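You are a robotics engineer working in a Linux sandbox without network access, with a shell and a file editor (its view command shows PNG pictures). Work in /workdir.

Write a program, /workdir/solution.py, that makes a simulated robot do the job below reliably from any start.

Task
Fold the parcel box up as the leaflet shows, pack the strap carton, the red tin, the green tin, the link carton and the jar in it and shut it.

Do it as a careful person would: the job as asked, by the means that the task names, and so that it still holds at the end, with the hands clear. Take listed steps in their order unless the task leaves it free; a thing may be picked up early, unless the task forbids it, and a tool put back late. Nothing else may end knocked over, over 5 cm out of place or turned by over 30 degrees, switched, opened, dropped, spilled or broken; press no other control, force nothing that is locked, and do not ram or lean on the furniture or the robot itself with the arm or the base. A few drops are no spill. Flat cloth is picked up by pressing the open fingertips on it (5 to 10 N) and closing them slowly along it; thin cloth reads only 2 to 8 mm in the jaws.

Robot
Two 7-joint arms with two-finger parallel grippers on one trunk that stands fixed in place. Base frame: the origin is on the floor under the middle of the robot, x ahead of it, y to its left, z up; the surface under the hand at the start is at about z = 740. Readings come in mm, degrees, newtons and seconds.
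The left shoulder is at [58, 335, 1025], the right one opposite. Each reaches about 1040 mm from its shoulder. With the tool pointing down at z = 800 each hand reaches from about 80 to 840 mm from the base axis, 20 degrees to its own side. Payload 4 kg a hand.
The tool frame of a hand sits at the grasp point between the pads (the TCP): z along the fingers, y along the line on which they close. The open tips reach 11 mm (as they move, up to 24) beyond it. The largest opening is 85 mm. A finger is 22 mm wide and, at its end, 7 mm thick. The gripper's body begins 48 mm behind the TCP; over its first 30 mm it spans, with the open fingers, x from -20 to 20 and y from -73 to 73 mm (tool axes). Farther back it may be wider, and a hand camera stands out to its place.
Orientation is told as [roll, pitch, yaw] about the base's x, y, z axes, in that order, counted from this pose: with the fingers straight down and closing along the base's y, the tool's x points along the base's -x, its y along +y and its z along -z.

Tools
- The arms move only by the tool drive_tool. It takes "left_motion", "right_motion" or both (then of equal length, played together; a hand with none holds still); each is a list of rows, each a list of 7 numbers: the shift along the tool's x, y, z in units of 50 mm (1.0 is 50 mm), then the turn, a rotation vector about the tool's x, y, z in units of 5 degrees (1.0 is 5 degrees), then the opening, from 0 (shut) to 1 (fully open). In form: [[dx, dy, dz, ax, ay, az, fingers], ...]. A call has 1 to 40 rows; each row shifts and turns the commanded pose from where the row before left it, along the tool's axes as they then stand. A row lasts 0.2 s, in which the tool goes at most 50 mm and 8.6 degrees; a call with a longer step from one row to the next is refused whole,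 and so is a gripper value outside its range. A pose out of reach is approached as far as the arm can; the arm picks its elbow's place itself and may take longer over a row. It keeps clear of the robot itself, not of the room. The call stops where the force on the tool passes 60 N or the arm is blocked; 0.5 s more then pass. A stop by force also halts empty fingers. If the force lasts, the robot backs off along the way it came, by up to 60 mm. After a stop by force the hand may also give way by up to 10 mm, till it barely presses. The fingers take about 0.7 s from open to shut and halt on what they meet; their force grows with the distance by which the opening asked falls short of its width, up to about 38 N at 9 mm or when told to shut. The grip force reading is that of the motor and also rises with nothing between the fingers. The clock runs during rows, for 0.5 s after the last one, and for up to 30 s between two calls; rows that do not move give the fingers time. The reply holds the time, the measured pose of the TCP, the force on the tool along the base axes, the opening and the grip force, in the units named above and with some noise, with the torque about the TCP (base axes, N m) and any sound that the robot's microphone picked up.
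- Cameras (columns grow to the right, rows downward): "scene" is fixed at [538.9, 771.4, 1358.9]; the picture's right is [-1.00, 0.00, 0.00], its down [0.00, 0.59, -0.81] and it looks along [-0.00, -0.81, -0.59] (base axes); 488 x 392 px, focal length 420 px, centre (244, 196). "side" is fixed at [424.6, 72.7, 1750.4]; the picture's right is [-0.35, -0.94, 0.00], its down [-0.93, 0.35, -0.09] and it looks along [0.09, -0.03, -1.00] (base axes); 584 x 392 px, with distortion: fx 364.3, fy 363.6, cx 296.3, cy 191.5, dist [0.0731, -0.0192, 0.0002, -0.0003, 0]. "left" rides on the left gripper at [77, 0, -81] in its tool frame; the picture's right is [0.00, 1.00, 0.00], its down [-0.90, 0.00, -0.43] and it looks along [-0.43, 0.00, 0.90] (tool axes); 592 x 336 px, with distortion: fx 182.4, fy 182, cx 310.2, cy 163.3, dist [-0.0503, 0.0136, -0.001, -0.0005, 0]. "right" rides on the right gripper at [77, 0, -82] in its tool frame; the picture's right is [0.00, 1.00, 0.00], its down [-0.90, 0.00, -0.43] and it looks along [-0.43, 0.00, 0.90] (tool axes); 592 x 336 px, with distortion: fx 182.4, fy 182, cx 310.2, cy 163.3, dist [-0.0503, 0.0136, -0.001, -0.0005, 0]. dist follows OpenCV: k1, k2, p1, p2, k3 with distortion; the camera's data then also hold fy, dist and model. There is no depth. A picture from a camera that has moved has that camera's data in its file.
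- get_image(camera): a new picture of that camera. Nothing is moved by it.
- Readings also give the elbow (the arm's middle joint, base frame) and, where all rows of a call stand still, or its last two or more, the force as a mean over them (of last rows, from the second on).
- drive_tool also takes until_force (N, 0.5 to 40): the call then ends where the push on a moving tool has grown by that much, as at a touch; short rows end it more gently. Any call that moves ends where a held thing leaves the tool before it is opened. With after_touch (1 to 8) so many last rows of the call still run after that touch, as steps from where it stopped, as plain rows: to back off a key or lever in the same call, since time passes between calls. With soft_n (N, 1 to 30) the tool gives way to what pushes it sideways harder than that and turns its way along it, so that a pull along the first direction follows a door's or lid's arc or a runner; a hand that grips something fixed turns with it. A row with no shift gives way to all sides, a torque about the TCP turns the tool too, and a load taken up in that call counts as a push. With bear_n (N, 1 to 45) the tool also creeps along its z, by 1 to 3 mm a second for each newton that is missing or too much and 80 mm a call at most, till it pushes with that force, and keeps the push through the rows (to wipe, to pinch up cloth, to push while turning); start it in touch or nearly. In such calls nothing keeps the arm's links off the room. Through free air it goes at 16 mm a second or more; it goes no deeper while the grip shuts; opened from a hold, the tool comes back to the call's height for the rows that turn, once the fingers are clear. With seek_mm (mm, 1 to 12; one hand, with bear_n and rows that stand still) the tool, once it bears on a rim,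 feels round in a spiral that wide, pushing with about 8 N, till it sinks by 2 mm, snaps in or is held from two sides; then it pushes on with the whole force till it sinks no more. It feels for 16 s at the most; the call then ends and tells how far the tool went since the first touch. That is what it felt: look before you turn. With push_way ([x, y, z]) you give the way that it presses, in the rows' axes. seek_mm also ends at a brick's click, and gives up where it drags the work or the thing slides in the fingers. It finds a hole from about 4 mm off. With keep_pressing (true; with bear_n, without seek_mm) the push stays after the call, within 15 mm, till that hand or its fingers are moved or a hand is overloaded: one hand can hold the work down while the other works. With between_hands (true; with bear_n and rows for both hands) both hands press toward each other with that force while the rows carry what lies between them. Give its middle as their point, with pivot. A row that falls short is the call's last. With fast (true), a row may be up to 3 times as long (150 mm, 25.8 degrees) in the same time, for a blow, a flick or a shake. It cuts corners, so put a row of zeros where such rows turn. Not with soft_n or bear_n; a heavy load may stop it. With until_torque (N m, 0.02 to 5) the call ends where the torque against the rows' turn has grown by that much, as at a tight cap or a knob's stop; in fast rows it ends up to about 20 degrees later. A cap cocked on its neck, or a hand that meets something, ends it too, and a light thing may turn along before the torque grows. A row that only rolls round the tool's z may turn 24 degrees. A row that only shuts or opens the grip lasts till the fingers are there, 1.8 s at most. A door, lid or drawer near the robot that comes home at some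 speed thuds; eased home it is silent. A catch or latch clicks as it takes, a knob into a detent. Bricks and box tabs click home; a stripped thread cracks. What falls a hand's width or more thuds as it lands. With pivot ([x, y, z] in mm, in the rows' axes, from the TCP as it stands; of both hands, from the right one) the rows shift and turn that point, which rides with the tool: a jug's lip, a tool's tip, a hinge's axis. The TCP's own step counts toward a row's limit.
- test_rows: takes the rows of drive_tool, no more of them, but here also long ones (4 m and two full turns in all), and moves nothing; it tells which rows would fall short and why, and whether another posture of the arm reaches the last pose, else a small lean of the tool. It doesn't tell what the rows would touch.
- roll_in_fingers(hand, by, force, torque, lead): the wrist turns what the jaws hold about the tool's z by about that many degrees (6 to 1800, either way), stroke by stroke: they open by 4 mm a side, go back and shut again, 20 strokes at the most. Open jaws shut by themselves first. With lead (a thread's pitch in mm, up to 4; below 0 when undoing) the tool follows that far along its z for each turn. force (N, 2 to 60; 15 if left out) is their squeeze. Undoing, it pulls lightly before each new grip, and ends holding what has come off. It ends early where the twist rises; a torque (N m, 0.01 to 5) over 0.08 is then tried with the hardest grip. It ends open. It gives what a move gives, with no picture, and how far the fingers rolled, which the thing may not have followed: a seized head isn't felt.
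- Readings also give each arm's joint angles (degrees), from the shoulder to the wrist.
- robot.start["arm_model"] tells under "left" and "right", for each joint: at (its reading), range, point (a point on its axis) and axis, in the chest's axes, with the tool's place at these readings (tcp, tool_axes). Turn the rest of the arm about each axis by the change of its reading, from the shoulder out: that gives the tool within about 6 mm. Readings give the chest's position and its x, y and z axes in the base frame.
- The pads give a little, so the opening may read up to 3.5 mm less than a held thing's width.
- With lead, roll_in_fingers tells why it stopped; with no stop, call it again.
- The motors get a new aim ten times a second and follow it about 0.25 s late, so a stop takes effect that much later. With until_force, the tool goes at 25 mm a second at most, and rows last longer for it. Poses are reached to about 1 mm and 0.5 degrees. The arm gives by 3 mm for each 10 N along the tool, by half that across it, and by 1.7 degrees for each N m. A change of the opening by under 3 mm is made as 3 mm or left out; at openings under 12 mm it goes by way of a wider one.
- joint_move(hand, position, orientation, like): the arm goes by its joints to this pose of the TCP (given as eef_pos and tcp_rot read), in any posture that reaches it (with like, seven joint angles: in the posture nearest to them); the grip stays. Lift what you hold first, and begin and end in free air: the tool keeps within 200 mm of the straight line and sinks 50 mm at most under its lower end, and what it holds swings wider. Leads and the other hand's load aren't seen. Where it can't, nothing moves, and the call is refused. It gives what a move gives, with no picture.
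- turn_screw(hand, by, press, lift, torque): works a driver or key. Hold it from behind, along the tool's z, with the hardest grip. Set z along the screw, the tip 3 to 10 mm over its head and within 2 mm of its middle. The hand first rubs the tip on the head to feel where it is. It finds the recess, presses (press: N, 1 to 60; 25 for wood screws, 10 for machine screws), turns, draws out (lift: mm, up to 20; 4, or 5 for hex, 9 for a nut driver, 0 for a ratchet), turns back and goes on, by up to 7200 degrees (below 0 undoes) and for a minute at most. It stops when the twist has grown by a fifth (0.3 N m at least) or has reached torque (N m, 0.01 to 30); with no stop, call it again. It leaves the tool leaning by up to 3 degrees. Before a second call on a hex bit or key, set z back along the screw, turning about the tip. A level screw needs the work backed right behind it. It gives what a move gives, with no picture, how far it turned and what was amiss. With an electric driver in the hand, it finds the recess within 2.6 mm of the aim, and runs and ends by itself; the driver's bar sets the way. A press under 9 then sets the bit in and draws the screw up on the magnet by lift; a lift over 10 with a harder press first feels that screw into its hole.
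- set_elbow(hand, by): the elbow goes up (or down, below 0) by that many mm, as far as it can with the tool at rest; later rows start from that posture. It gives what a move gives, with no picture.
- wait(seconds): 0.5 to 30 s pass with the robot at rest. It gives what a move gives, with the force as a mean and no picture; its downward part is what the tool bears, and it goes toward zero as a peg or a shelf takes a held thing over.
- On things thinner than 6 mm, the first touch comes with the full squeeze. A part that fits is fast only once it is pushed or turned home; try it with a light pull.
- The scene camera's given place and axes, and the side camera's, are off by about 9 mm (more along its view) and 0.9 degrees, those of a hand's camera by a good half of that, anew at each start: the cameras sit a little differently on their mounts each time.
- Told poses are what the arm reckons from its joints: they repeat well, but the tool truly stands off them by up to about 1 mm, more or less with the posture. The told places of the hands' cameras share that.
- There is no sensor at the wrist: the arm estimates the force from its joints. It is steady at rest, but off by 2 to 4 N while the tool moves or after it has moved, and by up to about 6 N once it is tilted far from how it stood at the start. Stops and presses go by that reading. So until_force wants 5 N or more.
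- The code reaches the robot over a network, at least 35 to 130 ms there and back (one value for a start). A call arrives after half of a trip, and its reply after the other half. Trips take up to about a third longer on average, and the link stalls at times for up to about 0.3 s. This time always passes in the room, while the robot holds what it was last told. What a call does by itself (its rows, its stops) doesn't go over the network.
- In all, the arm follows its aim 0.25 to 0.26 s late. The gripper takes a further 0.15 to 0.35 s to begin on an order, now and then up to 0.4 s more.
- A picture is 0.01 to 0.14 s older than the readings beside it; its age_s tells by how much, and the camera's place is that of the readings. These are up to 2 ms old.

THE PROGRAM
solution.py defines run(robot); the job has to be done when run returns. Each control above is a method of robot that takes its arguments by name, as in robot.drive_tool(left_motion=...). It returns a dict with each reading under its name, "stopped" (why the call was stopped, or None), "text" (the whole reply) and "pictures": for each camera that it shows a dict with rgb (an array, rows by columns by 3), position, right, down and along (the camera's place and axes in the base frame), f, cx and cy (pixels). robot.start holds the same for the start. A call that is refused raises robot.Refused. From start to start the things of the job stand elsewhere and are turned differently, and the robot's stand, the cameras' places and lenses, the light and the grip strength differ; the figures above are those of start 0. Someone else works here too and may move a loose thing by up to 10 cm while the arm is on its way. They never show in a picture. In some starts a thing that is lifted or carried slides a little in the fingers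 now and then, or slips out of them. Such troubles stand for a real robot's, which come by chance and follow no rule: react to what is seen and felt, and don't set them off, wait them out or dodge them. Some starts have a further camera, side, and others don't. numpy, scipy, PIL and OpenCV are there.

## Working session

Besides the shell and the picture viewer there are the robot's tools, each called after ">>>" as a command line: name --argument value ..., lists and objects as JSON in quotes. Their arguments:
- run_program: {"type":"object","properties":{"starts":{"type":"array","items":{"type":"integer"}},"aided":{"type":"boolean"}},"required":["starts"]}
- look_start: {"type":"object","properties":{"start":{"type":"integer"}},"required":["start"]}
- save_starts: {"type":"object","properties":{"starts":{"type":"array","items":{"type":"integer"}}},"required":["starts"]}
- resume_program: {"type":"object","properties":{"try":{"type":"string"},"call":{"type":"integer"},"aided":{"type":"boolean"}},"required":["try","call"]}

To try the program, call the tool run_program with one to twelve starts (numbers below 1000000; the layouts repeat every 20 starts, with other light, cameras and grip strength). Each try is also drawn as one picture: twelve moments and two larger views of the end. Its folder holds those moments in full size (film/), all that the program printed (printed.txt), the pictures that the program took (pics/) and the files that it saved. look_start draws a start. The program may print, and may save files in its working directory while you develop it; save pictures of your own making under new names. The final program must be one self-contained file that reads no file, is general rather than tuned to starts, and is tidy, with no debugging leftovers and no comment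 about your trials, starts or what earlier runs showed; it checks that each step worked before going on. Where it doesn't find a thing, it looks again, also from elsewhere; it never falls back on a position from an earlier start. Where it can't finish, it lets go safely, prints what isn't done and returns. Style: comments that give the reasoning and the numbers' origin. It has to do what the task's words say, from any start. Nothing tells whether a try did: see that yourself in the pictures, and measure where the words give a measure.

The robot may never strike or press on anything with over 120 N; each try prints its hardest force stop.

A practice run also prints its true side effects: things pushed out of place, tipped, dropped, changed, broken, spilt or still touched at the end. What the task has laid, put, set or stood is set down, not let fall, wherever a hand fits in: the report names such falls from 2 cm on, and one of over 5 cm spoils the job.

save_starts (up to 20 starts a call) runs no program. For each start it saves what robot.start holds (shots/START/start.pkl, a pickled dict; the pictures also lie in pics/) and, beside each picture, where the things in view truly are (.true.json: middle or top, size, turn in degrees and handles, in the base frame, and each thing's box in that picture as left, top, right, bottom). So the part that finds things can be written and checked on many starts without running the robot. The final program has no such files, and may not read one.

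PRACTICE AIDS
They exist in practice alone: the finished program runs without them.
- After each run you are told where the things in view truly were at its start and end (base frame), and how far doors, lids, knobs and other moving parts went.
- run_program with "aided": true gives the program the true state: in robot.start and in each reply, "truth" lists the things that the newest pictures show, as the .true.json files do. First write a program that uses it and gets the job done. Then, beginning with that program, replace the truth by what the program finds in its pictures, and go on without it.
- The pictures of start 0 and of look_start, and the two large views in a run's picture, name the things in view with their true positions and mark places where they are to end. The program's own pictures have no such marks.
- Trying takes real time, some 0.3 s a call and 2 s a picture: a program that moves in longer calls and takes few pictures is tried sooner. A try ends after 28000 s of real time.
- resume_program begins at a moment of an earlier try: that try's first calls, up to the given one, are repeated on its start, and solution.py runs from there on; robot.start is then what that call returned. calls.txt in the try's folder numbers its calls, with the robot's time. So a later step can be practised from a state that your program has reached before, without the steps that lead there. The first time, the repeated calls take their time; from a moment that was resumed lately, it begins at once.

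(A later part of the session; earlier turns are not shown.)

```bash
cd /workdir/w; ls; wc -l p/*.py; cat p/a_model.py
```

```text
__pycache__
a.png
all_scene0.png
all_scene1.png
all_side0.png
all_side1.png
b.png
build.py
c.png
ck_ajar.pkl
ck_backup.pkl
ck_down.pkl
ck_dragged.pkl
ck_ears.pkl
ck_flap.pkl
ck_front.pkl
ck_front2.pkl
ck_over.pkl
ck_pinched.pkl
ck_rolled.pkl
ck_sides.pkl
ck_tucked.pkl
ck_up.pkl
ck_upright.pkl
ck_wings.pkl
cov.pkl
cov.py
dev.py
dv.py
e1.py
ed.py
ex.py
grip.png
jarset.pkl
jarset.py
jj.py
js.py
jt.pkl
jt.py
jt2.py
jt3.pkl
jt3.py
lg
lifts.py
lq
mk
mont.py
ortho.npy
ortho.py
outl.py
ov.py
p
p_085
q18.pkl
rb.py
rect.py
show.py
sol.py
t.py
t2.py
t3.py
t4.py
t5.py
t6.py
t7.py
t8.py
truth17.pkl
up.py
x50.py
  147 p/a_model.py
  229 p/b_vision.py
  171 p/c_rig.py
  111 p/c_things.py
  215 p/d_job.py
  422 p/e_fold.py
  302 p/f_pack.py
 1597 total
"""Fold the parcel box, pack the five things and shut the lid.

One hand holds the light card down while the other bends a panel with its shut fingertips.
The hand cameras are calibrated on the flat blank; after that a model of the card, fitted to
its outline against the table, tells where the box is and how far each crease stands.
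Units: mm, degrees, newtons.
"""
import re

import cv2
import numpy as np
from scipy.ndimage import map_coordinates
from scipy.spatial.transform import Rotation

X, Y, Z = np.eye(3)
HANDS = ("left", "right")
OTHER = {"left": "right", "right": "left"}
SIGN = {"left": 1, "right": -1}          # the sign of y on a hand's own side


class Hitch(Exception):
    """A step did not go as it should."""


def sind(a):
    return np.sin(np.radians(a))


def cosd(a):
    return np.cos(np.radians(a))


def wrap(a):
    return (a + 180.0) % 360.0 - 180.0


def heading(v):
    return float(np.degrees(np.arctan2(v[1], v[0])))


def level(a):
    """The horizontal unit vector of a heading."""
    return np.array([cosd(a), sind(a), 0.0])


def turned(axis, a):
    return Rotation.from_rotvec(np.radians(a) * np.asarray(axis, float)).as_matrix()


# ---------------------------------------------------------------------------------------------
# The card. Box frame: origin under the middle of the base, x along the long side, y toward the
# lid. The figures are the blank's cutting pattern, as measured in hand camera pictures.
# ---------------------------------------------------------------------------------------------
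CARD = 3.0                               # thickness; the creases lie at half of it
WALL = 43.0                              # from crease to edge or crease, for all four walls
SIDE_X, EAR_Y, BASE_Y = 106.5, 65.7, 69.0
WING_X, FLAP_Y, TUCK = 102.0, 240.0, 35.0    # TUCK: the depth of the wings and the flap
LID = FLAP_Y - BASE_Y - WALL
FRONT_EDGE = -159.7


def _pattern():
    """name: (parent, a point of its crease, the way from the crease to its edge, outline)."""
    def whole(half):
        return half + [(-x, y) for x, y in half[::-1]]
    cut = {
        "base": (None, (0, 0), (0, 1), whole([(SIDE_X, -BASE_Y), (SIDE_X, BASE_Y)])),
        "front": ("base", (0, -BASE_Y), (0, -1), whole([(108, -112), (108, -BASE_Y)])),
        "top": ("front", (0, -112), (0, -1), whole([(104, -119), (104, -112)])),
        "inner": ("top", (0, -119), (0, -1), whole([(100.7, FRONT_EDGE), (103.7, -119)])),
        "back": ("base", (0, BASE_Y), (0, 1), whole([(SIDE_X, BASE_Y), (SIDE_X, 112)])),
        "lid": ("back", (0, 112), (0, 1), whole([(WING_X, 112), (WING_X, FLAP_Y)])),
        "flap": ("lid", (0, FLAP_Y), (0, 1), whole([(96.5, FLAP_Y), (85.5, 275.3)])),
    }
    for s in (-1, 1):
        for name, parent, crease, way, outline in (
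            ("side", "base", (SIDE_X, 0), (1, 0), [(SIDE_X, -66), (149.5, -66), (149.5, 66), (SIDE_X, 66)]),
            ("front ear", ("side", s), (0, -EAR_Y), (0, -1),
             [(110, -66), (147.7, -66), (147.7, -100.5), (138, -120.8), (110, -120.8)]),
            ("back ear", ("side", s), (0, EAR_Y), (0, 1),
             [(110, 66), (147.7, 66), (147.7, 97), (137.5, 116.5), (110, 116.5)]),
            ("wing", "lid", (WING_X, 0), (1, 0),
             [(WING_X, 119), (108, 120.2), (113.8, 123.4), (123.3, 132.8), (130.5, 143.5), (137, 158),
              (137, 221), (WING_X, 235)]),
            ("tab", "inner", (0, 0), (0, -1), [(41, FRONT_EDGE), (76, FRONT_EDGE), (76, -162.7), (41, -162.7)]),
        ):
            cut[name, s] = (parent, (s * crease[0], crease[1]), (s * way[0], way[1]),
                            [(s * x, y) for x, y in outline])
    return cut


PATTERN = _pattern()


def _rim():
    """Points every 5 mm along all outlines: their panel, place and the edge's direction."""
    panel, place, along = [], [], []
    for i, (_, _, _, outline) in enumerate(PATTERN.values()):
        for a, b in zip(np.array(outline, float), np.roll(outline, -1, 0)):
            length = np.linalg.norm(b - a)
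            for t in np.arange(3.5, length - 3, 5.0):
                panel.append(i)
                place.append([*(a + (b - a) * t / length), 0])
                along.append([*(b - a) / length, 0])
    return np.array(panel), np.array(place), np.array(along)


RIM_PANEL, RIM_PLACE, RIM_ALONG = _rim()


class Box:
    """Where the card lies, and the angle of each crease (0 is flat, 90 is square)."""

    def __init__(self, origin, yaw, angles=()):
        self.origin, self.yaw, self.angles = np.array(origin, float), float(yaw), dict(angles)

    def but(self, angles=(), shift=(0, 0), turn=0.0):
        return Box(self.origin + [*shift[:2], 0], self.yaw + turn, {**self.angles, **dict(angles)})

    def world(self, point):
        return self.origin + np.asarray(point, float) @ turned(Z, self.yaw).T

    def local(self, point):
        return (np.asarray(point, float) - self.origin) @ turned(Z, self.yaw)

    def panels(self):
        """For each panel the turn and shift that take its flat place to its true one."""
        placed = {None: (turned(Z, self.yaw), self.origin)}
        for name, (parent, crease, way, _) in PATTERN.items():
            R, t = placed[parent]
            # The three creases of the rolled front spring back about alike, so one angle serves them.
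            if angle := self.angles.get("front" if name in ("top", "inner") else name):
                fold = turned((way[1], -way[0], 0), angle)
                pivot = np.array([*crease, CARD / 2])
                R, t = R @ fold, t + R @ (pivot - fold @ pivot)
            placed[name] = (R, t)
        return [placed[name] for name in PATTERN]

    def solids(self):
        """The corners of each panel, on both of its faces."""
        return [np.array([(x, y, z) for x, y in outline for z in (0, CARD)]) @ R.T + t
                for (R, t), (_, _, _, outline) in zip(self.panels(), PATTERN.values())]

    def carry(self, panel, flat, shift=1):
        """Points of the flat blank, each on its panel, in the base frame (directions: shift=0)."""
        R, t = (np.array(part) for part in zip(*self.panels()))
        return np.einsum("nij,nj->ni", R[panel], flat) + shift * t[panel]
```

```bash
cd /workdir/w; cat p/e_fold.py
```

```text
# ---------------------------------------------------------------------------------------------
# Folding.
# ---------------------------------------------------------------------------------------------
# A crease that is held at an angle for 6 s comes to rest at 0.6 of it.
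SETTLE, KEEP = 6.5, 0.6
GIVE = 9.0                               # arms and card give: a crease bends that much less than asked
HALF_X, HALF_Y = 11.0, 7.0               # the shut fingertips' half size along the tool's x and y
STIFFNESS = 3.0                          # N for each mm that the tool is asked into a thing


def lowest(pose):
    """How far the fingertips' lowest corner lies under their middle."""
    return HALF_X * abs(pose.axes[2, 0]) + (HALF_Y + pose.gap / 2) * abs(pose.axes[2, 1])


def standing(pose):
    """The pose raised so that its lowest corner is where its middle was."""
    return pose.but(Z * lowest(pose))


class Folder(Eyes):
    """The steps of the leaflet."""

    drawn = 0.0

    def attempt(self, what, step, *arguments):
        """Runs a step until it reports that it worked. After a hitch the box is looked at afresh."""
        self.doubts, self.outlooks, lost = {}, across(20), False
        for number in range(TRIES):
            try:
                if lost:
                    self.locate()
                    lost = False
                if step(*arguments, number):
                    return
            except (Hitch, self.rig.robot.Refused) as hitch:
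                print(f"{what}: {hitch}")
                lost = True
        raise Hitch(f"{what} did not work")

    def begin(self, frame, waiting):
        """Takes the working hand to where it waits, clear of the place that the other will hold."""
        self.withdraw(frame.other)
        self.travel(frame.hand, waiting)

    def hold(self, hand, pose, force, bias=(0, 0, 0), height=None):
        """Sets a hand on the card and presses. bias loads it against the push that is to come."""
        pose = standing(pose)
        self.travel(hand, pose.but(Z * 5), height)
        self.rig.move(hand, pose.but(-Z * force / STIFFNESS), step=3, still=3)
        # A leaning hand is softer, so the rest of the way goes by the force that the first part gave.
        scale = force / max(self.rig.force(hand)[2], force / 2)
        self.rig.move(hand, pose.but(bias - Z * scale * force / STIFFNESS), step=3, still=2)
        if self.rig.force(hand)[2] < 0.4 * force:
            raise Hitch("the holding hand found nothing to press on")
        self.drawn = float(np.linalg.norm(bias))     # till that push comes, the card has gone along

    def reaching_lean(self, frame, x, y):
        """The least lean toward its own side with which a hand reaches a spot on the table."""
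        return next((tilt for tilt in range(0, 22, 2)
                     if self.rig.span(frame.hand, frame.pose(x, y, 0, 0, (tilt, 0))) < FARTHEST), 22)

    def pusher(self, frame, crease, outward, lean=0.0, flank=False):
        """Poses of the shut fingers by where their face is: how far out from a crease, and how high.

        The face is a finger's back, which takes least room but has a ledge 6 mm from the tip, or
        else the flat flank. The fingers lean in a little, so that this face meets the table.
        """
        camera = outward if flank else 0 if outward % 180 else frame.ahead

        def at(out, z):
            x, y, _ = np.array([*crease, 0]) + level(outward) * (out + (HALF_X if flank else HALF_Y))
            return standing(frame.pose(x, y, z, camera, (1, outward + 180), (lean, 0)))
        return at

    def lift_edge(self, hand, at, depth, way, push, number):
        """Lifts a flat panel's edge along a way, given as (out, z, share of the push), and lets it down again.

        No finger gets under 3 mm card, but friction lifts an edge that is pushed inward, with push N.
        Tells whether the edge was still felt at the top.
        """
        outward, start = at(1, 0).tip - at(0, 0).tip, depth + self.drawn + 6 + 3 * (number % 3)
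        # As the arm gives, a push toward the shoulder lifts the hand by about 0.6 mm for each mm of
        # preload. It would climb onto the card, so it is asked that much deeper.
        rise = 0.6 * max(outward @ level(heading(at(0, 0).tip - self.rig.shoulder[hand])), 0)
        self.travel(hand, at(start + 2, 6))
        self.rig.move(hand, at(start, -5 - 6 * rise), step=3, still=1)
        self.rig.move(hand, at(depth - 12, -5 - 12 * rise), step=4, still=2)
        preload = 12 * float(np.clip((push + 2 * number) / max(self.rig.force(hand) @ outward, 1), 1, push / 11))
        self.rig.move(hand, at(depth - preload, -4 - preload * rise), step=4, still=1)
        self.rig.move(hand, *[at(out - preload * share, z) for out, z, share in way], step=4.5, still=1)
        felt = self.rig.lag(hand) @ outward > 2.5
        self.rig.wait(4)
        top = way[-1][1]
        self.rig.move(hand, at(depth - 6, top + 4), at(depth + 14, top - 4), step=10)
        return felt

    def bend_panel(self, hand, at, depth, angle):
        """Gets under a panel that stands off the table, bends it to an angle and lets it set."""
        arm, scale = 0.72 * depth, depth / WALL
        self.rig.move(hand, at(depth + 8, 5), step=12)
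        self.rig.move(hand, at(depth - 2, 6), at(30.5 * scale, 17 * scale), at(15.5 * scale, 25 * scale),
                      *[at(arm * cosd(a) - 1.5 * sind(a), 1.5 + arm * sind(a) + 1.5 * cosd(a))
                        for a in np.linspace(90, angle, 6)], step=4.5)
        self.rig.wait(SETTLE)
        self.rig.move(hand, at(0, depth), at(20, depth + 15), step=10)

    def crease(self, hand, name, at, depth, angle, number):
        """Folds a side, a wing or the flap while the other hand holds."""
        self.doubts[name] = (0, 120)
        if self.box.angles.get(name, 0) < 15:
            # Lifted to about 50 degrees, it springs back to about 25. The flap has the longest crease.
            self.lift_edge(hand, at, depth, [(depth * cosd(a), 0.3 + (depth - 7) * sind(a) + min(a / 3, 2), 1 - a / 120)
                                             for a in range(4, 49, 4)], 24 if name == "flap" else 19, number)
        else:
            self.travel(hand, at(depth + 8, depth))
        self.bend_panel(hand, at, depth, angle)
        self.box.angles[name] = KEEP * (angle - GIVE)

    def freest(self, frame, spots):
        """The first of some spots for the fingers that has room around it, else the one with most."""
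        room = self.room.clearance([frame.point(*spot) for spot in spots])
        return spots[int(np.argmax(np.minimum(room, 30)))]

    def hold_across(self, frame, x, y, bias=0.0):
        """The other hand presses with two fingertips, so that the card can't turn, leaning out of the way."""
        self.hold(frame.other, frame.pose(x, y, CARD, 0, (25, 180), gap=51), 34, bias * level(frame.way(0)))

    def fold_side(self, side, number):
        """Beyond about 140 degrees the ears meet the flat walls and bend back, so the side stops there."""
        if number:                                   # something may have been put in the fingers' way
            self.map_room()
        frame, name = Frame(self.box, side), ("side", side)
        _, y = self.freest(frame, [(165, y) for y in (0, -15, 15, -30, 30, -45, 45)])
        self.begin(frame, frame.pose(175, y, 130, frame.ahead))
        self.hold_across(frame, -45, y)
        self.crease(frame.hand, name, self.pusher(frame, (SIDE_X, y), 0), WALL, 160, number)
        self.doubts.update({(ear, side): (-45, 6) for ear in ("front ear", "back ear")})
        self.locate()
        return self.box.angles[name] > 75

    def fold_ears(self, side, number):
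        """The ears stand upright on the side; the fingers sweep each of them round, inward.

        They push low down and flat on: higher up they would tip the side in and jam the ear on the card.
        """
        frame = Frame(self.box, side)
        names = {-1: ("front ear", side), 1: ("back ear", side)}
        self.doubts = {**{name: (-45, 120) for name in names.values()}, ("side", side): (60, 105)}
        self.begin(frame, frame.pose(175, 0, 130, frame.ahead))
        self.hold_across(frame, -45, 0)
        for end, name in names.items():
            now = self.box.angles.get(name, 0)
            if now > 70:
                continue

            def at(a, z=8.0):
                along, behind = np.array([-sind(a), end * cosd(a)]), np.array([cosd(a), end * sind(a)])
                x, y = [SIDE_X, end * EAR_Y] + 36 * along + (HALF_X + CARD / 2) * behind
                return frame.pose(x, y, z, end * max(a, 0) + 180 * (end * sind(frame.ahead) < 0))
            first = min(now, -15) - 25               # the side's fold leaves the ears bent outward
            self.travel(frame.hand, at(first, 60), 70)
            self.descend(frame.hand, at(first))
            self.rig.move(frame.hand, *[at(a) for a in np.linspace(first, 145, 20)], step=9)
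            self.rig.wait(SETTLE)
            self.rig.move(frame.hand, *[at(a) for a in range(130, 69, -15)], at(70, 70), step=12)
            self.box.angles[name] = 87
        # The ears' sweep leaves the side leaning out; it stays where it is pushed, within a few degrees.
        square = self.pusher(frame, (SIDE_X, 0), 0)
        self.travel(frame.hand, square(25, 28), 70)
        self.rig.move(frame.hand, square(-0.5, 28), step=4, still=4)
        self.rig.move(frame.hand, square(25, 28), step=12)
        self.locate()
        return min(self.box.angles[name] for name in names.values()) > 65

    def plan_slide(self, ideal, spots, supported):
        """The best place near the ideal x to which the box slides without touching anything.

        spots need room for the fingers there, and the supported points must be on the table.
        """
        box, room = self.box, self.room
        rim = box.carry(RIM_PANEL, RIM_PLACE)
        rim = box.local(rim[rim[:, 2] < self.table + 30][::3])
        askew = wrap(2 * (box.yaw + 90)) / 2
        options = []
        for turn in np.linspace(0, -askew, 1 + int(abs(askew) / 4)):
            for dx in range(-200, 201, 10):
                for dy in range(-140, 141, 20):
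                    goal = box.but(shift=(dx, dy), turn=turn)
                    cost = (abs(goal.origin[0] - ideal) + 0.5 * abs(goal.origin[1]) + 3 * abs(askew + turn)
                            + 0.15 * np.hypot(dx, dy) + 20 * bool(dx or dy or turn)
                            + 20 * max(0, 15 - room.inside(goal.world([*supported, *spots])).min())
                            + 10 * max(0, 30 - room.clearance(goal.world(spots)).min())
                            + 2 * max(0, 35 - room.clearance(goal.world(rim)).min()))
                    options.append((cost, dx, dy, turn))
        # What already lies close to the card may stay so, but mustn't come closer.
        least = np.minimum(room.clearance(box.world(rim)) - 2, 8)
        for _, dx, dy, turn in sorted(options):
            way = [box.but(shift=(dx * t, dy * t), turn=turn * t).world(rim) for t in np.linspace(1, 0, 12, False)]
            if all(np.all(room.clearance(points) >= least) for points in way):
                return box.but(shift=(dx, dy), turn=turn)
        return box

    def slide(self, ideal, spots, supported):
        """Takes the box by a side wall and slides it to where the next steps are in reach."""
        self.map_room()
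        goal = self.plan_slide(ideal, np.array(spots, float), np.array(supported, float))
        start, turn = self.box, goal.yaw - self.box.yaw
        if np.linalg.norm(goal.origin - start.origin) < 5 and abs(turn) < 2:
            return True

        def frame(hand, t):
            return Frame.of(start.but(shift=(goal.origin - start.origin) * t, turn=turn * t), hand)

        def merit(hand, y):
            """The outer finger needs room all the way; the hand on the box's side reaches best."""
            room = self.room.clearance([frame(hand, t).point(SIDE_X + 20, y) for t in np.linspace(0, 1, 12)])
            return min(room.min(), 26) + 0.02 * (SIGN[hand] * (start.origin[1] + goal.origin[1]) / 2 - abs(y - 10))
        hand, y = max(((hand, y) for hand in HANDS for y in (10, -20, 35)), key=lambda choice: merit(*choice))

        def grip(t, z=22.0, gap=0.0):
            return frame(hand, t).pose(SIDE_X, y, z, frame(hand, t).ahead, gap=gap)
        self.withdraw(OTHER[hand])
        self.travel(hand, grip(0, 60, 36))
        self.descend(hand, grip(0, gap=36))
        self.rig.move(hand, grip(0), still=4)
        self.rig.move(hand, *[grip(t) for t in np.linspace(0.2, 1, 5)], step=10, still=1)
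        self.rig.move(hand, grip(1, gap=30), still=4)
        self.box = goal
        self.locate()
        return np.linalg.norm(self.box.origin - goal.origin) < 20

    def facing(self):
        """Whether the front wall is toward the robot."""
        return sind(self.box.yaw) < 0

    def place_for_front(self, number):
        return self.slide(440 if self.facing() else 490, [(0, -182, 0)],
                          [(x, y, 0) for x in (-80, 80) for y in (-145, 110)]) or number

    def place_for_lid(self, number):
        return self.slide(410 if self.facing() else 560, [(-153, 189, 0), (153, 189, 0), (-40, 292, 0), (40, 292, 0)],
                          [(x, y, 0) for x in (-100, 100) for y in (-60, 260)]) or number

    def roll_front(self, frame):
        """Rolls the front wall, its top and the inner wall over the ears, and stays on the inner wall."""
        hand, lean = frame.hand, self.reaching_lean(frame, 0, -180)
        at = self.pusher(frame, (0, -BASE_Y), 270, lean, flank=True)
        self.begin(frame, at(105, 130))
        self.hold(frame.other, frame.pose(-15, 52, CARD, -30, (30, 150)), 30, -10 * level(frame.way(90)))
        if self.box.angles.get("front", 0) < 25:
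            # A first lift curls the card, so that its edge then meets the fingers 15 mm from their tip.
            curl = [(90, 12, 1), (86, 26, 1), (79, 34, 0.8), (71, 41, 0.7)]
            if not any(self.lift_edge(hand, at, -FRONT_EDGE - BASE_Y, curl, 19, number) for number in range(3)):
                raise Hitch("the card's edge did not come up")
            self.rig.move(hand, at(98, 1), step=12)
            # The edge then rides on the fingers' face, up and over. Pushed lower down, the front
            # wall would go past upright and lever the sides apart.
            way = [at(88 * cosd(a) - 12, 88 * sind(a) - 4.5 - a / 12) for a in np.linspace(4, 75, 13)]
            way += [at(-8, 78), at(-26, 76), at(-40, 64)]
        else:
            # Once it has been rolled and let go, it stays curled, with its edge some 65 mm up.
            self.travel(hand, at(75, 50))
            way = [at(35, 58), at(10, 64), at(-12, 64), at(-30, 58)]
        self.rig.move(hand, *way, standing(frame.pose(0, -33, 47, 270, (max(12, lean), 0))), step=5)
        here = self.rig.aim[frame.other]
        self.rig.move(frame.other, here.but(8 * level(frame.way(90)) - 14 * here.axes[:, 2]), step=20)
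        self.rig.move(frame.other, here.but(-60 * level(frame.way(0)) + 120 * Z))

    def lock_front(self, frame):
        """One hand squeezes both walls together, which sets the tabs over their slots; the other presses."""
        def pinch(y, z, gap):
            return frame.pose(-62, y, z, 180, (12, 180), gap=gap)

        def finger(x, y, z):
            return frame.pose(x, y, z, 270, (12, 0))
        # The inner finger first comes down close to the fold, which squares the narrow top and pushes
        # the ears down. Else the inner wall would bend over them and leave the tabs too high.
        self.travel(frame.other, pinch(-65.5, 62, 23))
        self.rig.move(frame.other, pinch(-65.5, 36, 23), step=3, still=2)
        self.rig.move(frame.hand, finger(0, -28, 36), finger(0, -26, 19), step=4)
        # The squeeze needs the lever of the wall's edge, and follows that edge down its arc.
        self.rig.move(frame.other, pinch(-62, 50, 30), pinch(-53, 50, 54), pinch(-53, 20, 54), step=8)
        self.rig.move(frame.other, pinch(-56, 14, 43), pinch(-59, 9, 32), pinch(-61, 8, 25), step=2, still=1)
        # The tabs may dig into the base on their way. With the base held down, the rising grip draws them clear.
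        self.rig.move(frame.hand, finger(0, -22, 12), finger(0, -22, -9), step=6)
        self.rig.move(frame.other, pinch(-64, 9, 14), pinch(-65, 9, 0), step=2, still=4)
        for z in (14, 19, 24, 29):
            if self.rig.gap(frame.other) > 12.5:
                self.rig.move(frame.other, pinch(-65, z, 0), step=2, still=5)
        self.rig.move(frame.other, pinch(-65, 9, 0), step=3)
        self.rig.move(frame.hand, finger(0, -24, 80), finger(35, -64, 80), step=15)
        self.hold(frame.hand, finger(35, -64, 47), 35, height=80)
        self.rig.move(frame.other, pinch(-65, 2, 0), step=3)
        self.rig.move(frame.other, pinch(-65, 9, 40), still=5)
        self.rig.move(frame.other, pinch(-65, 110, 40))

    def fold_front(self, number):
        if number and self.box.angles.get("front", 0) < 25:
            self.place_for_front(number)
        frame = Frame.of(self.box, self.nearer_hand(-120))
        self.doubts = {"front": (0, 90)}
        pressed = self.box.angles.get("front", 0) > 80
        if pressed:                                  # it stands, but a tab has not been heard to take
            self.withdraw(frame.other)
            for x in (58, -58):
                self.hold(frame.hand, frame.pose(x, -64, 46, 0), 38, height=70)
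                self.lift(frame.hand)
        else:
            self.rig.clicks = 0
            self.roll_front(frame)
            self.lock_front(frame)
            self.box.angles["front"] = 90 if self.rig.clicks else 50
        self.locate()
        return self.box.angles["front"] > 80 and (self.rig.clicks >= 2 or pressed)

    def fold_wing(self, side, number):
        if number:
            self.place_for_lid(number)
        frame, name = Frame(self.box, side), ("wing", side)
        self.outlooks = across(150)
        _, y = self.freest(frame, [(153, y) for y in (189, 178, 200, 168, 210)])
        self.begin(frame, frame.pose(165, y, 130, frame.ahead))
        self.hold_across(frame, -30, y, 5)
        self.crease(frame.hand, name, self.pusher(frame, (WING_X, y), 0), TUCK, 162 + 3 * number, number)
        self.locate()
        return self.box.angles[name] > 84

    def lid_frame(self):
        """The frame of the hand that is nearer to the flap, and where along the flap it works."""
        frame = Frame.of(self.box, self.nearer_hand(FLAP_Y))
        x = next((x for x in (0, 20, 40) if not self.reaching_lean(frame, x, 292)), 55)
        return frame, x, self.reaching_lean(frame, x, 292)

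    def fold_flap(self, number):
        """The flap is left short of square: its spring against the front wall keeps the lid shut."""
        if number:
            self.place_for_lid(number)
        frame, x, lean = self.lid_frame()
        at = self.pusher(frame, (x, FLAP_Y), 90, lean)
        self.outlooks = across(FLAP_Y + 60 * sind(self.box.yaw))     # the camera then stands over the crease
        self.begin(frame, at(TUCK + 7, 130))
        self.hold(frame.other, frame.pose(x - 10, 145, CARD, 20, (30, 200)), 42, 8 * level(frame.way(90)))
        self.crease(frame.hand, "flap", at, TUCK, 114 + 2 * number, number)
        self.locate()
        return self.box.angles["flap"] > 58

    def hold_front(self, frame):
        """The other hand grips the front wall, so that the box can neither turn nor tip."""
        grip = frame.pose(-55, -65.5, 18, 180, (12, 180))
        self.travel(frame.other, grip.but(Z * 44, gap=36))
        self.descend(frame.other, grip.but(gap=36))
        self.rig.move(frame.other, grip, still=5)
        self.rig.move(frame.other, grip.but(-3 * Z))

    def hold_corner(self, frame):
        """The other hand presses on a front corner, where the lid and its wings pass it."""
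        self.hold(frame.other, frame.pose(-110, -61, 40.5, 180, (20, 180)), 22)

    @staticmethod
    def on_lid(back, lid, out=LID):
        """y and z of the point on the lid's outer face that lies out mm from its crease."""
        both = back + lid
        return (BASE_Y + WALL * cosd(back) + out * cosd(both) + CARD / 2 * sind(both),
                CARD / 2 + WALL * sind(back) + out * sind(both) - CARD / 2 * cosd(both))

    def swing_lid(self, frame, x, lean, lid):
        """Pushes the back wall upright and the lid on to an angle, lets both set and eases off."""
        def at(y, z):
            # The camera's side of the fingers is straight for 70 mm, so the lid's edge slides along it.
            return frame.pose(x, y + HALF_X, z, 90, (1.5, 270), (lean, 0))
        now = self.box.angles["back"], self.box.angles["lid"]
        y, z = self.on_lid(*now)
        self.travel(frame.hand, at(min(y + 28, 252), max(z - 40, 8)))
        # The fingers rise faster than the lid's edge: friction then pulls the lid straight, not crooked.
        way = [at(y, z - below) for back, below in zip(np.linspace(now[0], 90, 7), np.linspace(36, 10, 7))
               for y, z in [self.on_lid(back, now[1] + 6)] if z - below > 8]
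        over = [at(*self.on_lid(90, a, 116)) for a in (25, 45, lid) if now[1] + 10 < a <= lid]
        self.rig.move(frame.hand, *way, *over, step=8)
        self.rig.wait(SETTLE)
        self.box.angles.update(back=KEEP * 90, lid=KEEP * lid)
        away = [at(*self.on_lid(back, KEEP * lid, 116)) for back in (85, 70, 55, 42)]
        self.rig.move(frame.hand, *over[-2::-1], *away, away[-1].but(z=self.table + self.ceiling), step=10)

    def raise_back(self, number):
        """Lifts the lid by its flap, which creases the back wall, then pushes that wall upright."""
        self.doubts = {"back": (0, 90), "lid": (-9, 60)}
        frame, x, lean = self.lid_frame()
        self.begin(frame, frame.pose(x, FLAP_Y, self.ceiling, 0, (lean, 0)))
        self.hold_front(frame)
        self.ceiling = 215.0
        if self.box.angles.get("back", 0) < 12:
            def pinch(a, gap, out=0.0, up=0.0):
                y, z = self.on_lid(a, 0)
                return frame.pose(x, y + out, z + 14 + up, 0, (a / 3, 270), (lean, 0), gap=gap)
            self.travel(frame.hand, pinch(0, 46, 4, 40))
            self.descend(frame.hand, pinch(0, 46, 4))
            self.rig.move(frame.hand, pinch(0, 0), still=4)
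            self.rig.move(frame.hand, *[pinch(a, 0) for a in range(5, 46, 5)], step=10)
            self.rig.wait(SETTLE)
            self.rig.move(frame.hand, *[pinch(a, 0) for a in (38, 31, 24)], step=10)
            self.rig.move(frame.hand, pinch(24, 46), still=4)
            self.rig.move(frame.hand, pinch(24, 46, 4, 60), step=15)
            self.box.angles.update(back=18, lid=0)
        self.swing_lid(frame, x, lean, 0)
        self.locate()
        return self.box.angles["back"] > 35

    def fold(self):
        for side in SIDES:
            self.attempt("folding a side", self.fold_side, side)
        for side in SIDES[::-1]:
            self.attempt("folding two ears", self.fold_ears, side)
        self.attempt("sliding the box", self.place_for_front)
        self.attempt("folding the front", self.fold_front)
        self.attempt("sliding the box", self.place_for_lid)
        for side in SIDES:
            self.attempt("folding a wing", self.fold_wing, side)
        self.attempt("folding the flap", self.fold_flap)
        self.attempt("raising the back wall", self.raise_back)
```

```bash
cd /workdir/w; cat p/f_pack.py; cat p/c_things.py
```

```text
# ---------------------------------------------------------------------------------------------
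# Packing and shutting.
# ---------------------------------------------------------------------------------------------
SQUEEZE = 12.0                           # asked that much narrower than a thing, the grip is at its hardest
CARRY = 58.0                             # a carried thing's foot: 13 mm over the walls, in case it slides
HOVER = 75.0                             # the fingertips' height for a close look


def hull(pose):
    """Points on the lowest faces of the fingers, of the gripper's body and of the camera."""
    tips = tip_length(pose.gap)
    points = [(x, s * (pose.gap / 2 + out), tips) for x in (-11, 11) for s in SIDES for out in (0, 14)]
    points += [(x, y, -48) for x in (-20, 20) for y in np.linspace(-73, 73, 7)]
    points += [(x, y, -70) for x in (-35, 50, 75, 100) for y in (-30, 0, 30)]
    return pose.tcp + np.array(points) @ pose.axes.T


def headroom(pose, obstacles):
    """How close a hand passes to any of some points on its way straight down to a pose."""
    apart = hull(pose)[:, None] - obstacles
    apart[..., 2] = np.maximum(apart[..., 2], 0)
    return np.linalg.norm(apart, axis=-1).min()


def sight(pose, point, obstacles):
    """How close the hand camera's line of sight to a point passes to any of some points above that one."""
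    ray = pose.tcp + pose.axes @ [CAMERA_OUT, 0, tip_length(0) - CAMERA_UP] - point
    apart = obstacles[obstacles[:, 2] > point[2] + 10] - point
    return np.linalg.norm(apart - np.outer(np.clip(apart @ ray / (ray @ ray), 0, 1), ray), axis=1).min()


class Packer(Folder):
    """Packs the things and shuts the lid."""

    def __init__(self, rig):
        super().__init__(rig)
        self.views, self.packed, self.overviews = [], {}, 0

    def overview(self):
        """Pictures of the table all round the box; each time they are taken from somewhat other places."""
        self.views, self.overviews = [], self.overviews + 1
        aside = self.overviews % 3 - 1
        for hand in HANDS:
            self.withdraw(OTHER[hand])
            # From this height the fingertips clear the standing leaflets, which are 265 mm high.
            self.views += [self.look(hand, (x, SIGN[hand] * (y - 50 * abs(aside))),
                                     SIGN[hand] * (camera + 40 * aside), 400)
                           for x, y, camera in ((300, 260, 0), (620, 300, -45), (700, 220, 45))]
        self.room = Room(self.views, self.box)

    def look_in(self, hand):
        """A picture from over the box, which also brings the box's place up to date."""
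        self.withdraw(OTHER[hand])
        view = self.look(hand, self.box.world((0, -20, 0)), 0, self.ceiling + CAMERA_UP)
        box, share = self.read([view])
        if share > 0.9:
            self.box = box
        else:
            self.locate()
        return view

    def in_box(self, thing, hand):
        """Where a thing stands on the box's floor: its foot and yaw, or None."""
        view = self.look_in(hand)
        misfit, foot, yaw = thing.spot(view, self.box.world((0, 0, CARD)), 110, alone=False)
        inside = np.all(np.abs(self.box.local(foot)[:2]) < [SIDE_X - 10, BASE_Y - 10])
        return (foot, yaw) if misfit < 1 and inside else None

    def find(self, thing, afresh):
        """Where a thing stands on the table, as well as the overview tells."""
        for again in range(TRIES):
            if again or afresh or not self.views:
                self.overview()
            misfit, foot, yaw = min((thing.spot(view, np.array([*view.eye[:2], self.table]), 340)
                                     for view in self.views), key=lambda found: found[0])
            if misfit < 0.75:                        # stricter than the close look: there is more to mistake
                return foot, yaw
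        raise Hitch("it was not found")

    def berth(self, thing):
        return self.box.world((*thing.place, CARD)), self.box.yaw + thing.turn

    def plan(self, thing, foot, yaw, hands=HANDS):
        """The hand, the camera's heading at the thing and in the box, and the pitch that keeps both in reach."""
        obstacles = np.concatenate([self.box.carry(RIM_PANEL, RIM_PLACE),
                                    *[other.solid(*found) for other, found in self.packed.items()]])

        def cost(hand, foot, camera, pitch, margin):
            pose = thing.grip(foot, camera, pitch, margin)
            spans = [self.rig.span(hand, pose.but(Z * z)) for z in (0, HOVER)]
            roll = abs(wrap(camera - heading(pose.wrist - self.rig.shoulder[hand])))
            return (20 * max(0, NEAREST - min(spans), max(spans) - FARTHEST) + 0.03 * roll + max(0, roll - 140)
                    + 5 * max(0, margin - headroom(pose, obstacles)))
        berth, turn = self.berth(thing)
        options = []
        for hand in hands:
            for pitch in (0, -7, 7, -14, 14):
                put = min((cost(hand, berth, camera, pitch, 5), camera) for camera in (turn, turn + 180))
                for camera in range(0, 360, 15) if thing.round else (yaw, yaw + 180):
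                    fingers = foot + np.outer(SIDES, level(camera + 90)) * (thing.width / 2 + 22)
                    above = thing.grip(foot, camera, pitch, 12).but(z=self.table + HOVER)
                    crowding = (3 * max(0, 14 - self.room.clearance(fingers).min())
                                + 3 * max(0, 15 - self.room.clearance(hull(above), tall=True).min())
                                + 3 * max(0, 30 - sight(above, foot + Z * thing.height, obstacles)))
                    options.append((put[0] + cost(hand, foot, camera, pitch, 12) + crowding + 2 * abs(pitch)
                                    + 30 * (SIGN[hand] * foot[1] < 0), hand, camera, put[1] - turn, pitch))
        return min(options)[1:]

    def pick(self, thing, foot, yaw):
        """Grips a thing after a close look. Gives the hand, and the flip and pitch that it will have in the box."""
        for _ in range(TRIES):
            hand, camera, flip, pitch = self.plan(thing, foot, yaw)
            self.withdraw(OTHER[hand])
            self.lift(hand)
            self.travel(hand, thing.grip(foot, camera, pitch, 12).but(z=self.table + HOVER))
            self.rig.wait(0.5)
            view, expected = self.picture(hand), (foot, yaw)
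            misfit, foot, yaw = thing.spot(view, foot, 130, alone=foot[2] == self.table)
            if misfit > 1:
                raise Hitch("it is no longer where it was")
            foot, yaw = thing.measure(view, foot, yaw)
            turn = 0 if thing.round else wrap(2 * (yaw - expected[1])) / 2
            if np.linalg.norm(foot - expected[0]) < 12 and abs(turn) < 12:
                break
        grip = thing.grip(foot, camera + turn, pitch, 12 if foot[2] == self.table else 5)
        self.rig.move(hand, grip.but(z=foot[2] + thing.height + 30))
        self.descend(hand, grip, 8)
        grip = thing.grip(foot, camera + turn, pitch, 0)
        self.rig.move(hand, grip.opened(thing.width - SQUEEZE), still=6)
        if not self.holds(hand, thing):
            raise Hitch("the fingers missed it")
        return hand, flip, pitch

    def holds(self, hand, thing):
        """The pads give, so the gap may read up to 3.5 mm too narrow."""
        return -5 < self.rig.gap(hand) - thing.width < 3

    def carry(self, hand, thing, goal):
        """Takes a held thing low and round the open lid to above a pose."""
        height = self.table + CARRY + thing.height - BITE

        def detour(pose):
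            x, y, _ = self.box.local(pose.tip)
            wide = np.copysign(max(abs(x), WING_X + 75), x)
            corners = [(x, y, 0), (wide, y, 0), (wide, 0, 0)] if y > 40 and abs(x) + y > 190 else [(x, y, 0)]
            return [Pose([*self.box.world(corner)[:2], height], pose.camera, pose.lean, pose.gap) for corner in corners]
        if self.rig.aim[hand].tip[2] < height + 10:
            out = detour(self.rig.aim[hand])
            self.rig.move(hand, out[0], step=15, laden=True)
            self.rig.move(hand, *out, step=25, laden=True)
        back = detour(goal)[::-1]
        self.rig.fly(hand, back[0], self.rig.aim[hand].tip[2], step=25, laden=True)
        self.rig.move(hand, *back, step=25, still=3, laden=True)
        if not self.holds(hand, thing):
            raise Hitch("it slipped out")

    def set_down(self, hand, thing, goal):
        """Lowers a held thing till it stands, and lets go."""
        self.rig.move(hand, goal.but(z=self.rig.aim[hand].tip[2]), laden=True)
        self.rig.move(hand, goal.but(-6 * Z), step=5, until_force=7, laden=True)
        here = self.rig.pose(hand)
        # One that slid in the fingers stands early too, but by less than any thing is high.
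        if here.tip[2] > goal.tip[2] + 15:
            raise Hitch("it came down on something")
        self.rig.move(hand, here.opened(thing.width + 10), still=5)
        self.rig.move(hand, here.opened(thing.width + 10).but(z=self.table + HOVER), step=15)

    def bring(self, thing, hand, flip, pitch):
        """Sets a held thing in its place. If that fails with it still in the fingers, it is put back."""
        source = self.rig.aim[hand]

        def goal():
            foot, turn = self.berth(thing)
            return thing.grip(foot, turn + flip, pitch, 0).opened(source.gap)
        try:
            self.carry(hand, thing, goal())
            # A picture from this close can't place the box, but it shows whether it is still there.
            box, share = self.read([self.picture(hand)])
            if share < 0.8 or np.linalg.norm(box.origin - self.box.origin) + 2 * abs(box.yaw - self.box.yaw) > 6:
                self.look_in(hand)
                self.withdraw(OTHER[hand])
                self.carry(hand, thing, goal())
            self.set_down(hand, thing, goal())
        except Hitch:
            if self.holds(hand, thing):
                self.carry(hand, thing, source)
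                self.set_down(hand, thing, source)
            raise

    def stow(self, thing, number):
        """Finds a thing, takes it to its place and looks whether it is there."""
        # After a hitch it may have slipped into the box.
        found = number and self.in_box(thing, self.nearer_hand())
        if not found or np.linalg.norm(found[0] - self.berth(thing)[0]) > 9:
            hand, flip, pitch = self.pick(thing, *found or self.find(thing, number))
            self.bring(thing, hand, flip, pitch)
            found = self.in_box(thing, hand)
        if found:
            self.packed[thing] = found
        return bool(found)

    def tilt_lid(self, frame):
        """Sets the crease between the back wall and the lid, which then rests at about 35 degrees."""
        lean = self.reaching_lean(frame, -15, 235)
        self.begin(frame, frame.pose(-15, 200, self.ceiling, 90, (lean, 0)))
        self.hold_corner(frame)
        self.swing_lid(frame, -15, lean, 64)
        self.locate()

    def tuck_flap(self, frame):
        """One finger pushes the lid down while the other bends the flap in, till it is behind the front wall."""
        def span(front, back, z):
            return frame.pose(0, (front + back) / 2, z, 0, gap=back - front)

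        def behind(back, lid, out):
            y, z = self.on_lid(back, lid, out)
            return span(y - STROKE, y, z + 3)
        back, lid = self.box.angles["back"], self.box.angles["lid"]
        first = behind(back - 14, lid - 6, 112).but(z=behind(back, lid, 108).tip[2])
        self.begin(frame, first.but(z=self.table + self.ceiling))
        self.hold_corner(frame)
        self.rig.move(frame.hand, first, step=15)
        # The finger slides toward the crease as the lid comes down, so that the other passes the flap.
        way = [behind(b, max(a, lid + 3), out) for b, a, out in (
            (back + 10, 38, 112), (80, 38, 110), (90, 40, 100), (90, 50, 88), (90, 60, 76), (90, 68, 66))]
        self.rig.move(frame.hand, *way, step=8)
        # The flap then points straight down, inside the front wall, and is let go as it enters.
        self.rig.move(frame.hand, span(-69, 6, 72), step=3, still=2)
        for deepest in (-49, -44):
            for front, z in ((-59, 72), (deepest, 72), (deepest, 66), (deepest, 60)):
                self.rig.move(frame.hand, span(front, 6, z), step=3, still=2)
            if self.rig.lag(frame.hand)[2] < 4:      # entering, it holds the hand up by 2.5 mm; on the wall, by 6
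                break
        for front, z in ((-57, 55), (-69, 53)):
            self.rig.move(frame.hand, span(front, 6, z), step=3, still=2)
        self.rig.move(frame.hand, span(-75, 6, 53), span(-75, 6, 44), step=3, until_force=15)
        if frame.local(self.rig.pose(frame.hand).tip)[2] < 52:
            # The lid creeps open until its wings have snapped past the back ears. That takes about
            # 8 N at its edge, so the finger goes there low enough to keep the flap in.
            self.rig.move(frame.hand, span(-75, 6, 57), span(-82, -42, 60), step=6, still=3)
            self.rig.move(frame.hand, span(-82, -42, 38), step=3, until_force=20)
            self.rig.wait(SETTLE)
        here = self.rig.aim[frame.hand]
        self.rig.move(frame.hand, here.but(Z * 20), here.but(z=self.table + 160), step=8)
        self.box.angles.update(back=88, lid=90)
        self.doubts["flap"] = (30, 120)
        self.locate()

    def press_lid(self, frame):
        """Presses the lid's edge home, a little past level."""
        self.withdraw(frame.other)
        self.travel(frame.hand, frame.pose(0, -45, 90, 0), 110)
        self.rig.move(frame.hand, frame.pose(0, -45, 43, 0), step=3, until_force=20)
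        self.rig.wait(SETTLE)
        self.rig.move(frame.hand, frame.pose(0, -45, 70, 0), step=4)
        self.box.angles.update(back=88, lid=92)
        self.locate()

    def ajar(self):
        """The lid's angle to the level. Under 15 degrees the flap's edge is below the front wall's top."""
        return 180 - self.box.angles["back"] - self.box.angles["lid"]

    def shut(self, number):
        self.doubts.update(back=(24, 96), lid=(-9, 99))
        self.outlooks = across(20) + [(250, 0, 0)]   # only a slanting view shows a lid that is ajar
        if self.box.angles["lid"] < 25:
            self.tilt_lid(Frame.of(self.box, self.nearer_hand()))
        if self.ajar() > 15:
            self.tuck_flap(Frame.of(self.box, self.nearer_hand()))
        if self.ajar() <= 15:
            self.press_lid(Frame.of(self.box, self.nearer_hand()))
        return self.ajar() < 6

    def place_for_packing(self, number):
        """The raised lid mustn't come to hang over a thing, or close beside it."""
        return self.slide(540, [(x, y, 0) for x in (-120, -60, 0, 60, 120) for y in (90, 130)],
                          [(x, y, 0) for x in (-100, 100) for y in (-60, 90)]) or number

    def pack(self):
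        if self.box.origin[0] > 600:                 # the front wall is on the far side, at the end of the reach
            self.attempt("sliding the box", self.place_for_packing)
        for thing in THINGS:
            self.attempt("packing the " + thing.name, self.stow, thing)
        self.attempt("shutting the lid", self.shut)


def run(robot):
    job = Packer(Rig(robot))
    stages = {"finding the blank": job.survey, "folding the box": job.fold, "packing and shutting it": job.pack}
    try:
        for stage in list(stages):
            stages[stage]()
            del stages[stage]
    except (Hitch, robot.Refused) as hitch:
        print(f"Gave up, since {hitch}. Not done: {', '.join(stages)}.")
    for hand in HANDS:
        try:
            job.withdraw(hand)
        except (Hitch, robot.Refused) as hitch:
            print(f"The {hand} hand could not be taken clear: {hitch}")


# ---------------------------------------------------------------------------------------------
# The things to pack.
# ---------------------------------------------------------------------------------------------
BITE = 14.0                              # the fingertips go this far down from a thing's top


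class Thing:
    """A thing that stands on the table: a block, or a can if it is as long as wide.

    zones paint its top, from the rim inward: between which distances from the outline it has
    which warmth, tint and light. limit lies midway between its own misfit in poor light and that of
    what looks most like it. place is where it goes in the box, and turn its long side's heading.
    """

    def __init__(self, name, size, zones, limit, place, turn):
        self.name, self.zones, self.limit, self.place, self.turn = name, zones, limit, place, turn
        self.length, self.width, self.height = size
        self.round = self.length == self.width

    def inset(self, points, yaw):
        """How far points, counted from its middle, lie inside its outline."""
        x, y, _ = np.abs(np.moveaxis(points @ turned(Z, yaw), -1, 0))
        return self.width / 2 - np.hypot(x, y) if self.round else np.minimum(self.length / 2 - x, self.width / 2 - y)

    def solid(self, foot, yaw):
        outline = ([level(a) / 2 for a in range(0, 360, 10)] if self.round else
                   [(x, y, 0) for x in (-0.5, 0.5) for y in (-0.5, 0.5)])
        outline = foot + (np.array(outline) * [self.length, self.width, 0]) @ turned(Z, yaw).T
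        return np.concatenate([outline, outline + Z * self.height])

    def grip(self, foot, camera, pitch, margin):
        """The fingers around it, with a margin to each side, pitched about the line on which they close."""
        return Pose(foot + Z * (self.height - BITE), camera, pitch * level(camera), self.width + 2 * margin)

    def shading(self, light, stamp, rim, middle):
        """The misfit of the contrast between its middle and its rim, which holds in shade too."""
        return 2 * (cv2.filter2D(light, -1, middle - rim) - self.zones[1][2][2] + self.zones[0][2][2]) ** 2

    def spot(self, view, centre, half, alone=True):
        """The likeliest place for it in a square around a foot point: (misfit, foot, yaw).

        A misfit under 1 is a match. If it stands alone, bare table must show around it.
        """
        grid, stamp = Grid(centre + Z * self.height, half + 70, 2.0), Grid((0, 0, 0), 70, 2.0).points()
        points = grid.points()
        colours = np.nan_to_num(np.stack(view.colours(points), -1), nan=-9)
        # Strong colours vary more with blur, and light with the hand's shadow and with glare.
        errors = [np.minimum(np.sum(((colours - (warmth, tint, light)) / (
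            0.14 + 0.35 * abs(warmth), 0.1 + 0.5 * abs(tint), 1.3)) ** 2, -1), 3).astype(np.float32)
            for _, _, (warmth, tint, light) in self.zones]
        bare = view.kinds(points)[1].astype(np.float32)
        # Nearly level rays show walls, not tops.
        slant = np.linalg.norm((points - view.eye)[..., :2], axis=-1) / (view.eye[2] - grid.z)
        best = (np.inf, centre, 0.0)
        for yaw in [0] if self.round else range(0, 180, 6):
            inset = self.inset(stamp, yaw)
            rim, middle, around = (zone / zone.sum() for low, high, *_ in (*self.zones, (-14, -5))
                                   for zone in [((inset >= low) & (inset <= high)).astype(np.float32)])
            misfit = (0.5 * cv2.filter2D(errors[0], -1, rim) + 0.5 * cv2.filter2D(errors[1], -1, middle)
                      + self.shading(colours[..., 2], stamp, rim, middle) + np.maximum(slant - 0.8, 0) ** 2
                      + alone * 2 * (1 - cv2.filter2D(bare, -1, around)) ** 2)[35:-35, 35:-35] / self.limit
            row, column = np.unravel_index(np.argmin(misfit), misfit.shape)
            if misfit[row, column] < best[0]:
                best = (float(misfit[row, column]), grid.place(row + 35, column + 35) - Z * self.height, float(yaw))
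        return best

    def measure(self, view, foot, yaw):
        """Its foot point and yaw more exactly, by its whole outline in the colour of its rim."""
        rim = np.array(self.zones[0][2][:2]) * 0.8
        for reach, turns in ((12, np.arange(-20, 21, 4)), (3, np.arange(-4, 4.1, 0.5))):
            area, stamp = Grid(foot, 80 + reach, 0.5), Grid(foot, 80, 0.5)
            share = np.stack(view.colours(area.points())[:2], -1) @ rim / (rim @ rim)
            evidence = np.nan_to_num(np.clip(2 * share - 1, -1, 1)).astype(np.float32)
            turns = [0] if self.round else turns
            scores = []
            for turn in turns:
                inside = view.shadow([self.solid(foot, yaw + turn)], stamp)
                scores.append(cv2.matchTemplate(evidence, inside.astype(np.float32), cv2.TM_CCORR))
            # Blur makes the peak flat, so its middle is taken.
            scores = np.array(scores)
            weight = np.maximum(scores - scores.max() + 60, 0)
            turn, row, column = np.indices(scores.shape).reshape(3, -1) @ weight.ravel() / weight.sum()
            foot = foot + np.array([0.5 * row - reach, 0.5 * column - reach, 0])
            yaw += np.interp(turn, range(len(turns)), turns)
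        return foot, yaw


class Jar(Thing):
    """It is hardly more coloured than a stain on the table, but has a white ring all round its dark label."""

    def shading(self, light, stamp, rim, middle):
        inset, angle = self.inset(stamp, 0), np.degrees(np.arctan2(stamp[..., 1], stamp[..., 0]))
        contrasts = []
        for toward in range(0, 360, 60):
            ring, label = ((np.abs(wrap(angle - toward)) <= 30) & (inset >= low) & (inset <= high)
                           for low, high in ((-0.5, 2.7), (3.5, 7.5)))
            contrasts.append(cv2.filter2D(light, -1, (ring / ring.sum() - label / label.sum()).astype(np.float32)))
        return 1.2 * np.exp(-10 * np.maximum(np.min(contrasts, 0), -0.1))


# Sizes and colours are measured in close pictures. The places leave 5 mm beside each thing for
# opening the fingers, which are 14 mm thick, and keep clear of where the wings and the flap go in.
THINGS = (
    Thing("strap carton", (100, 28, 19), [(1, 8, (0.44, 0, -0.65)), (11, 14, (0.76, 0.07, -0.25))], 0.9, (-40, -23), 0),
    Thing("red tin", (51, 51, 24), [(1, 4, (1.7, -0.62, -0.8)), (14, 26, (0.46, 0.03, 0.3))], 1.4, (-50, 25), 90),
    Thing("green tin", (51, 51, 24), [(1, 4, (-0.17, 0.66, -0.5)), (13, 26, (0.32, -0.02, -0.3))], 1.3, (50, 25), 90),
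    Thing("link carton", (42, 28, 19), [(1, 4, (1.65, 0.44, 0.05)), (5, 14, (1.9, 0.52, 0))], 0.9, (52, -26), 90),
    Jar("jar", (33, 33, 28), [(0, 3, (0.3, 0.01, 0.15)), (5, 17, (0.18, 0.04, -0.3))], 0.9, (0, 33), 0),
)
```

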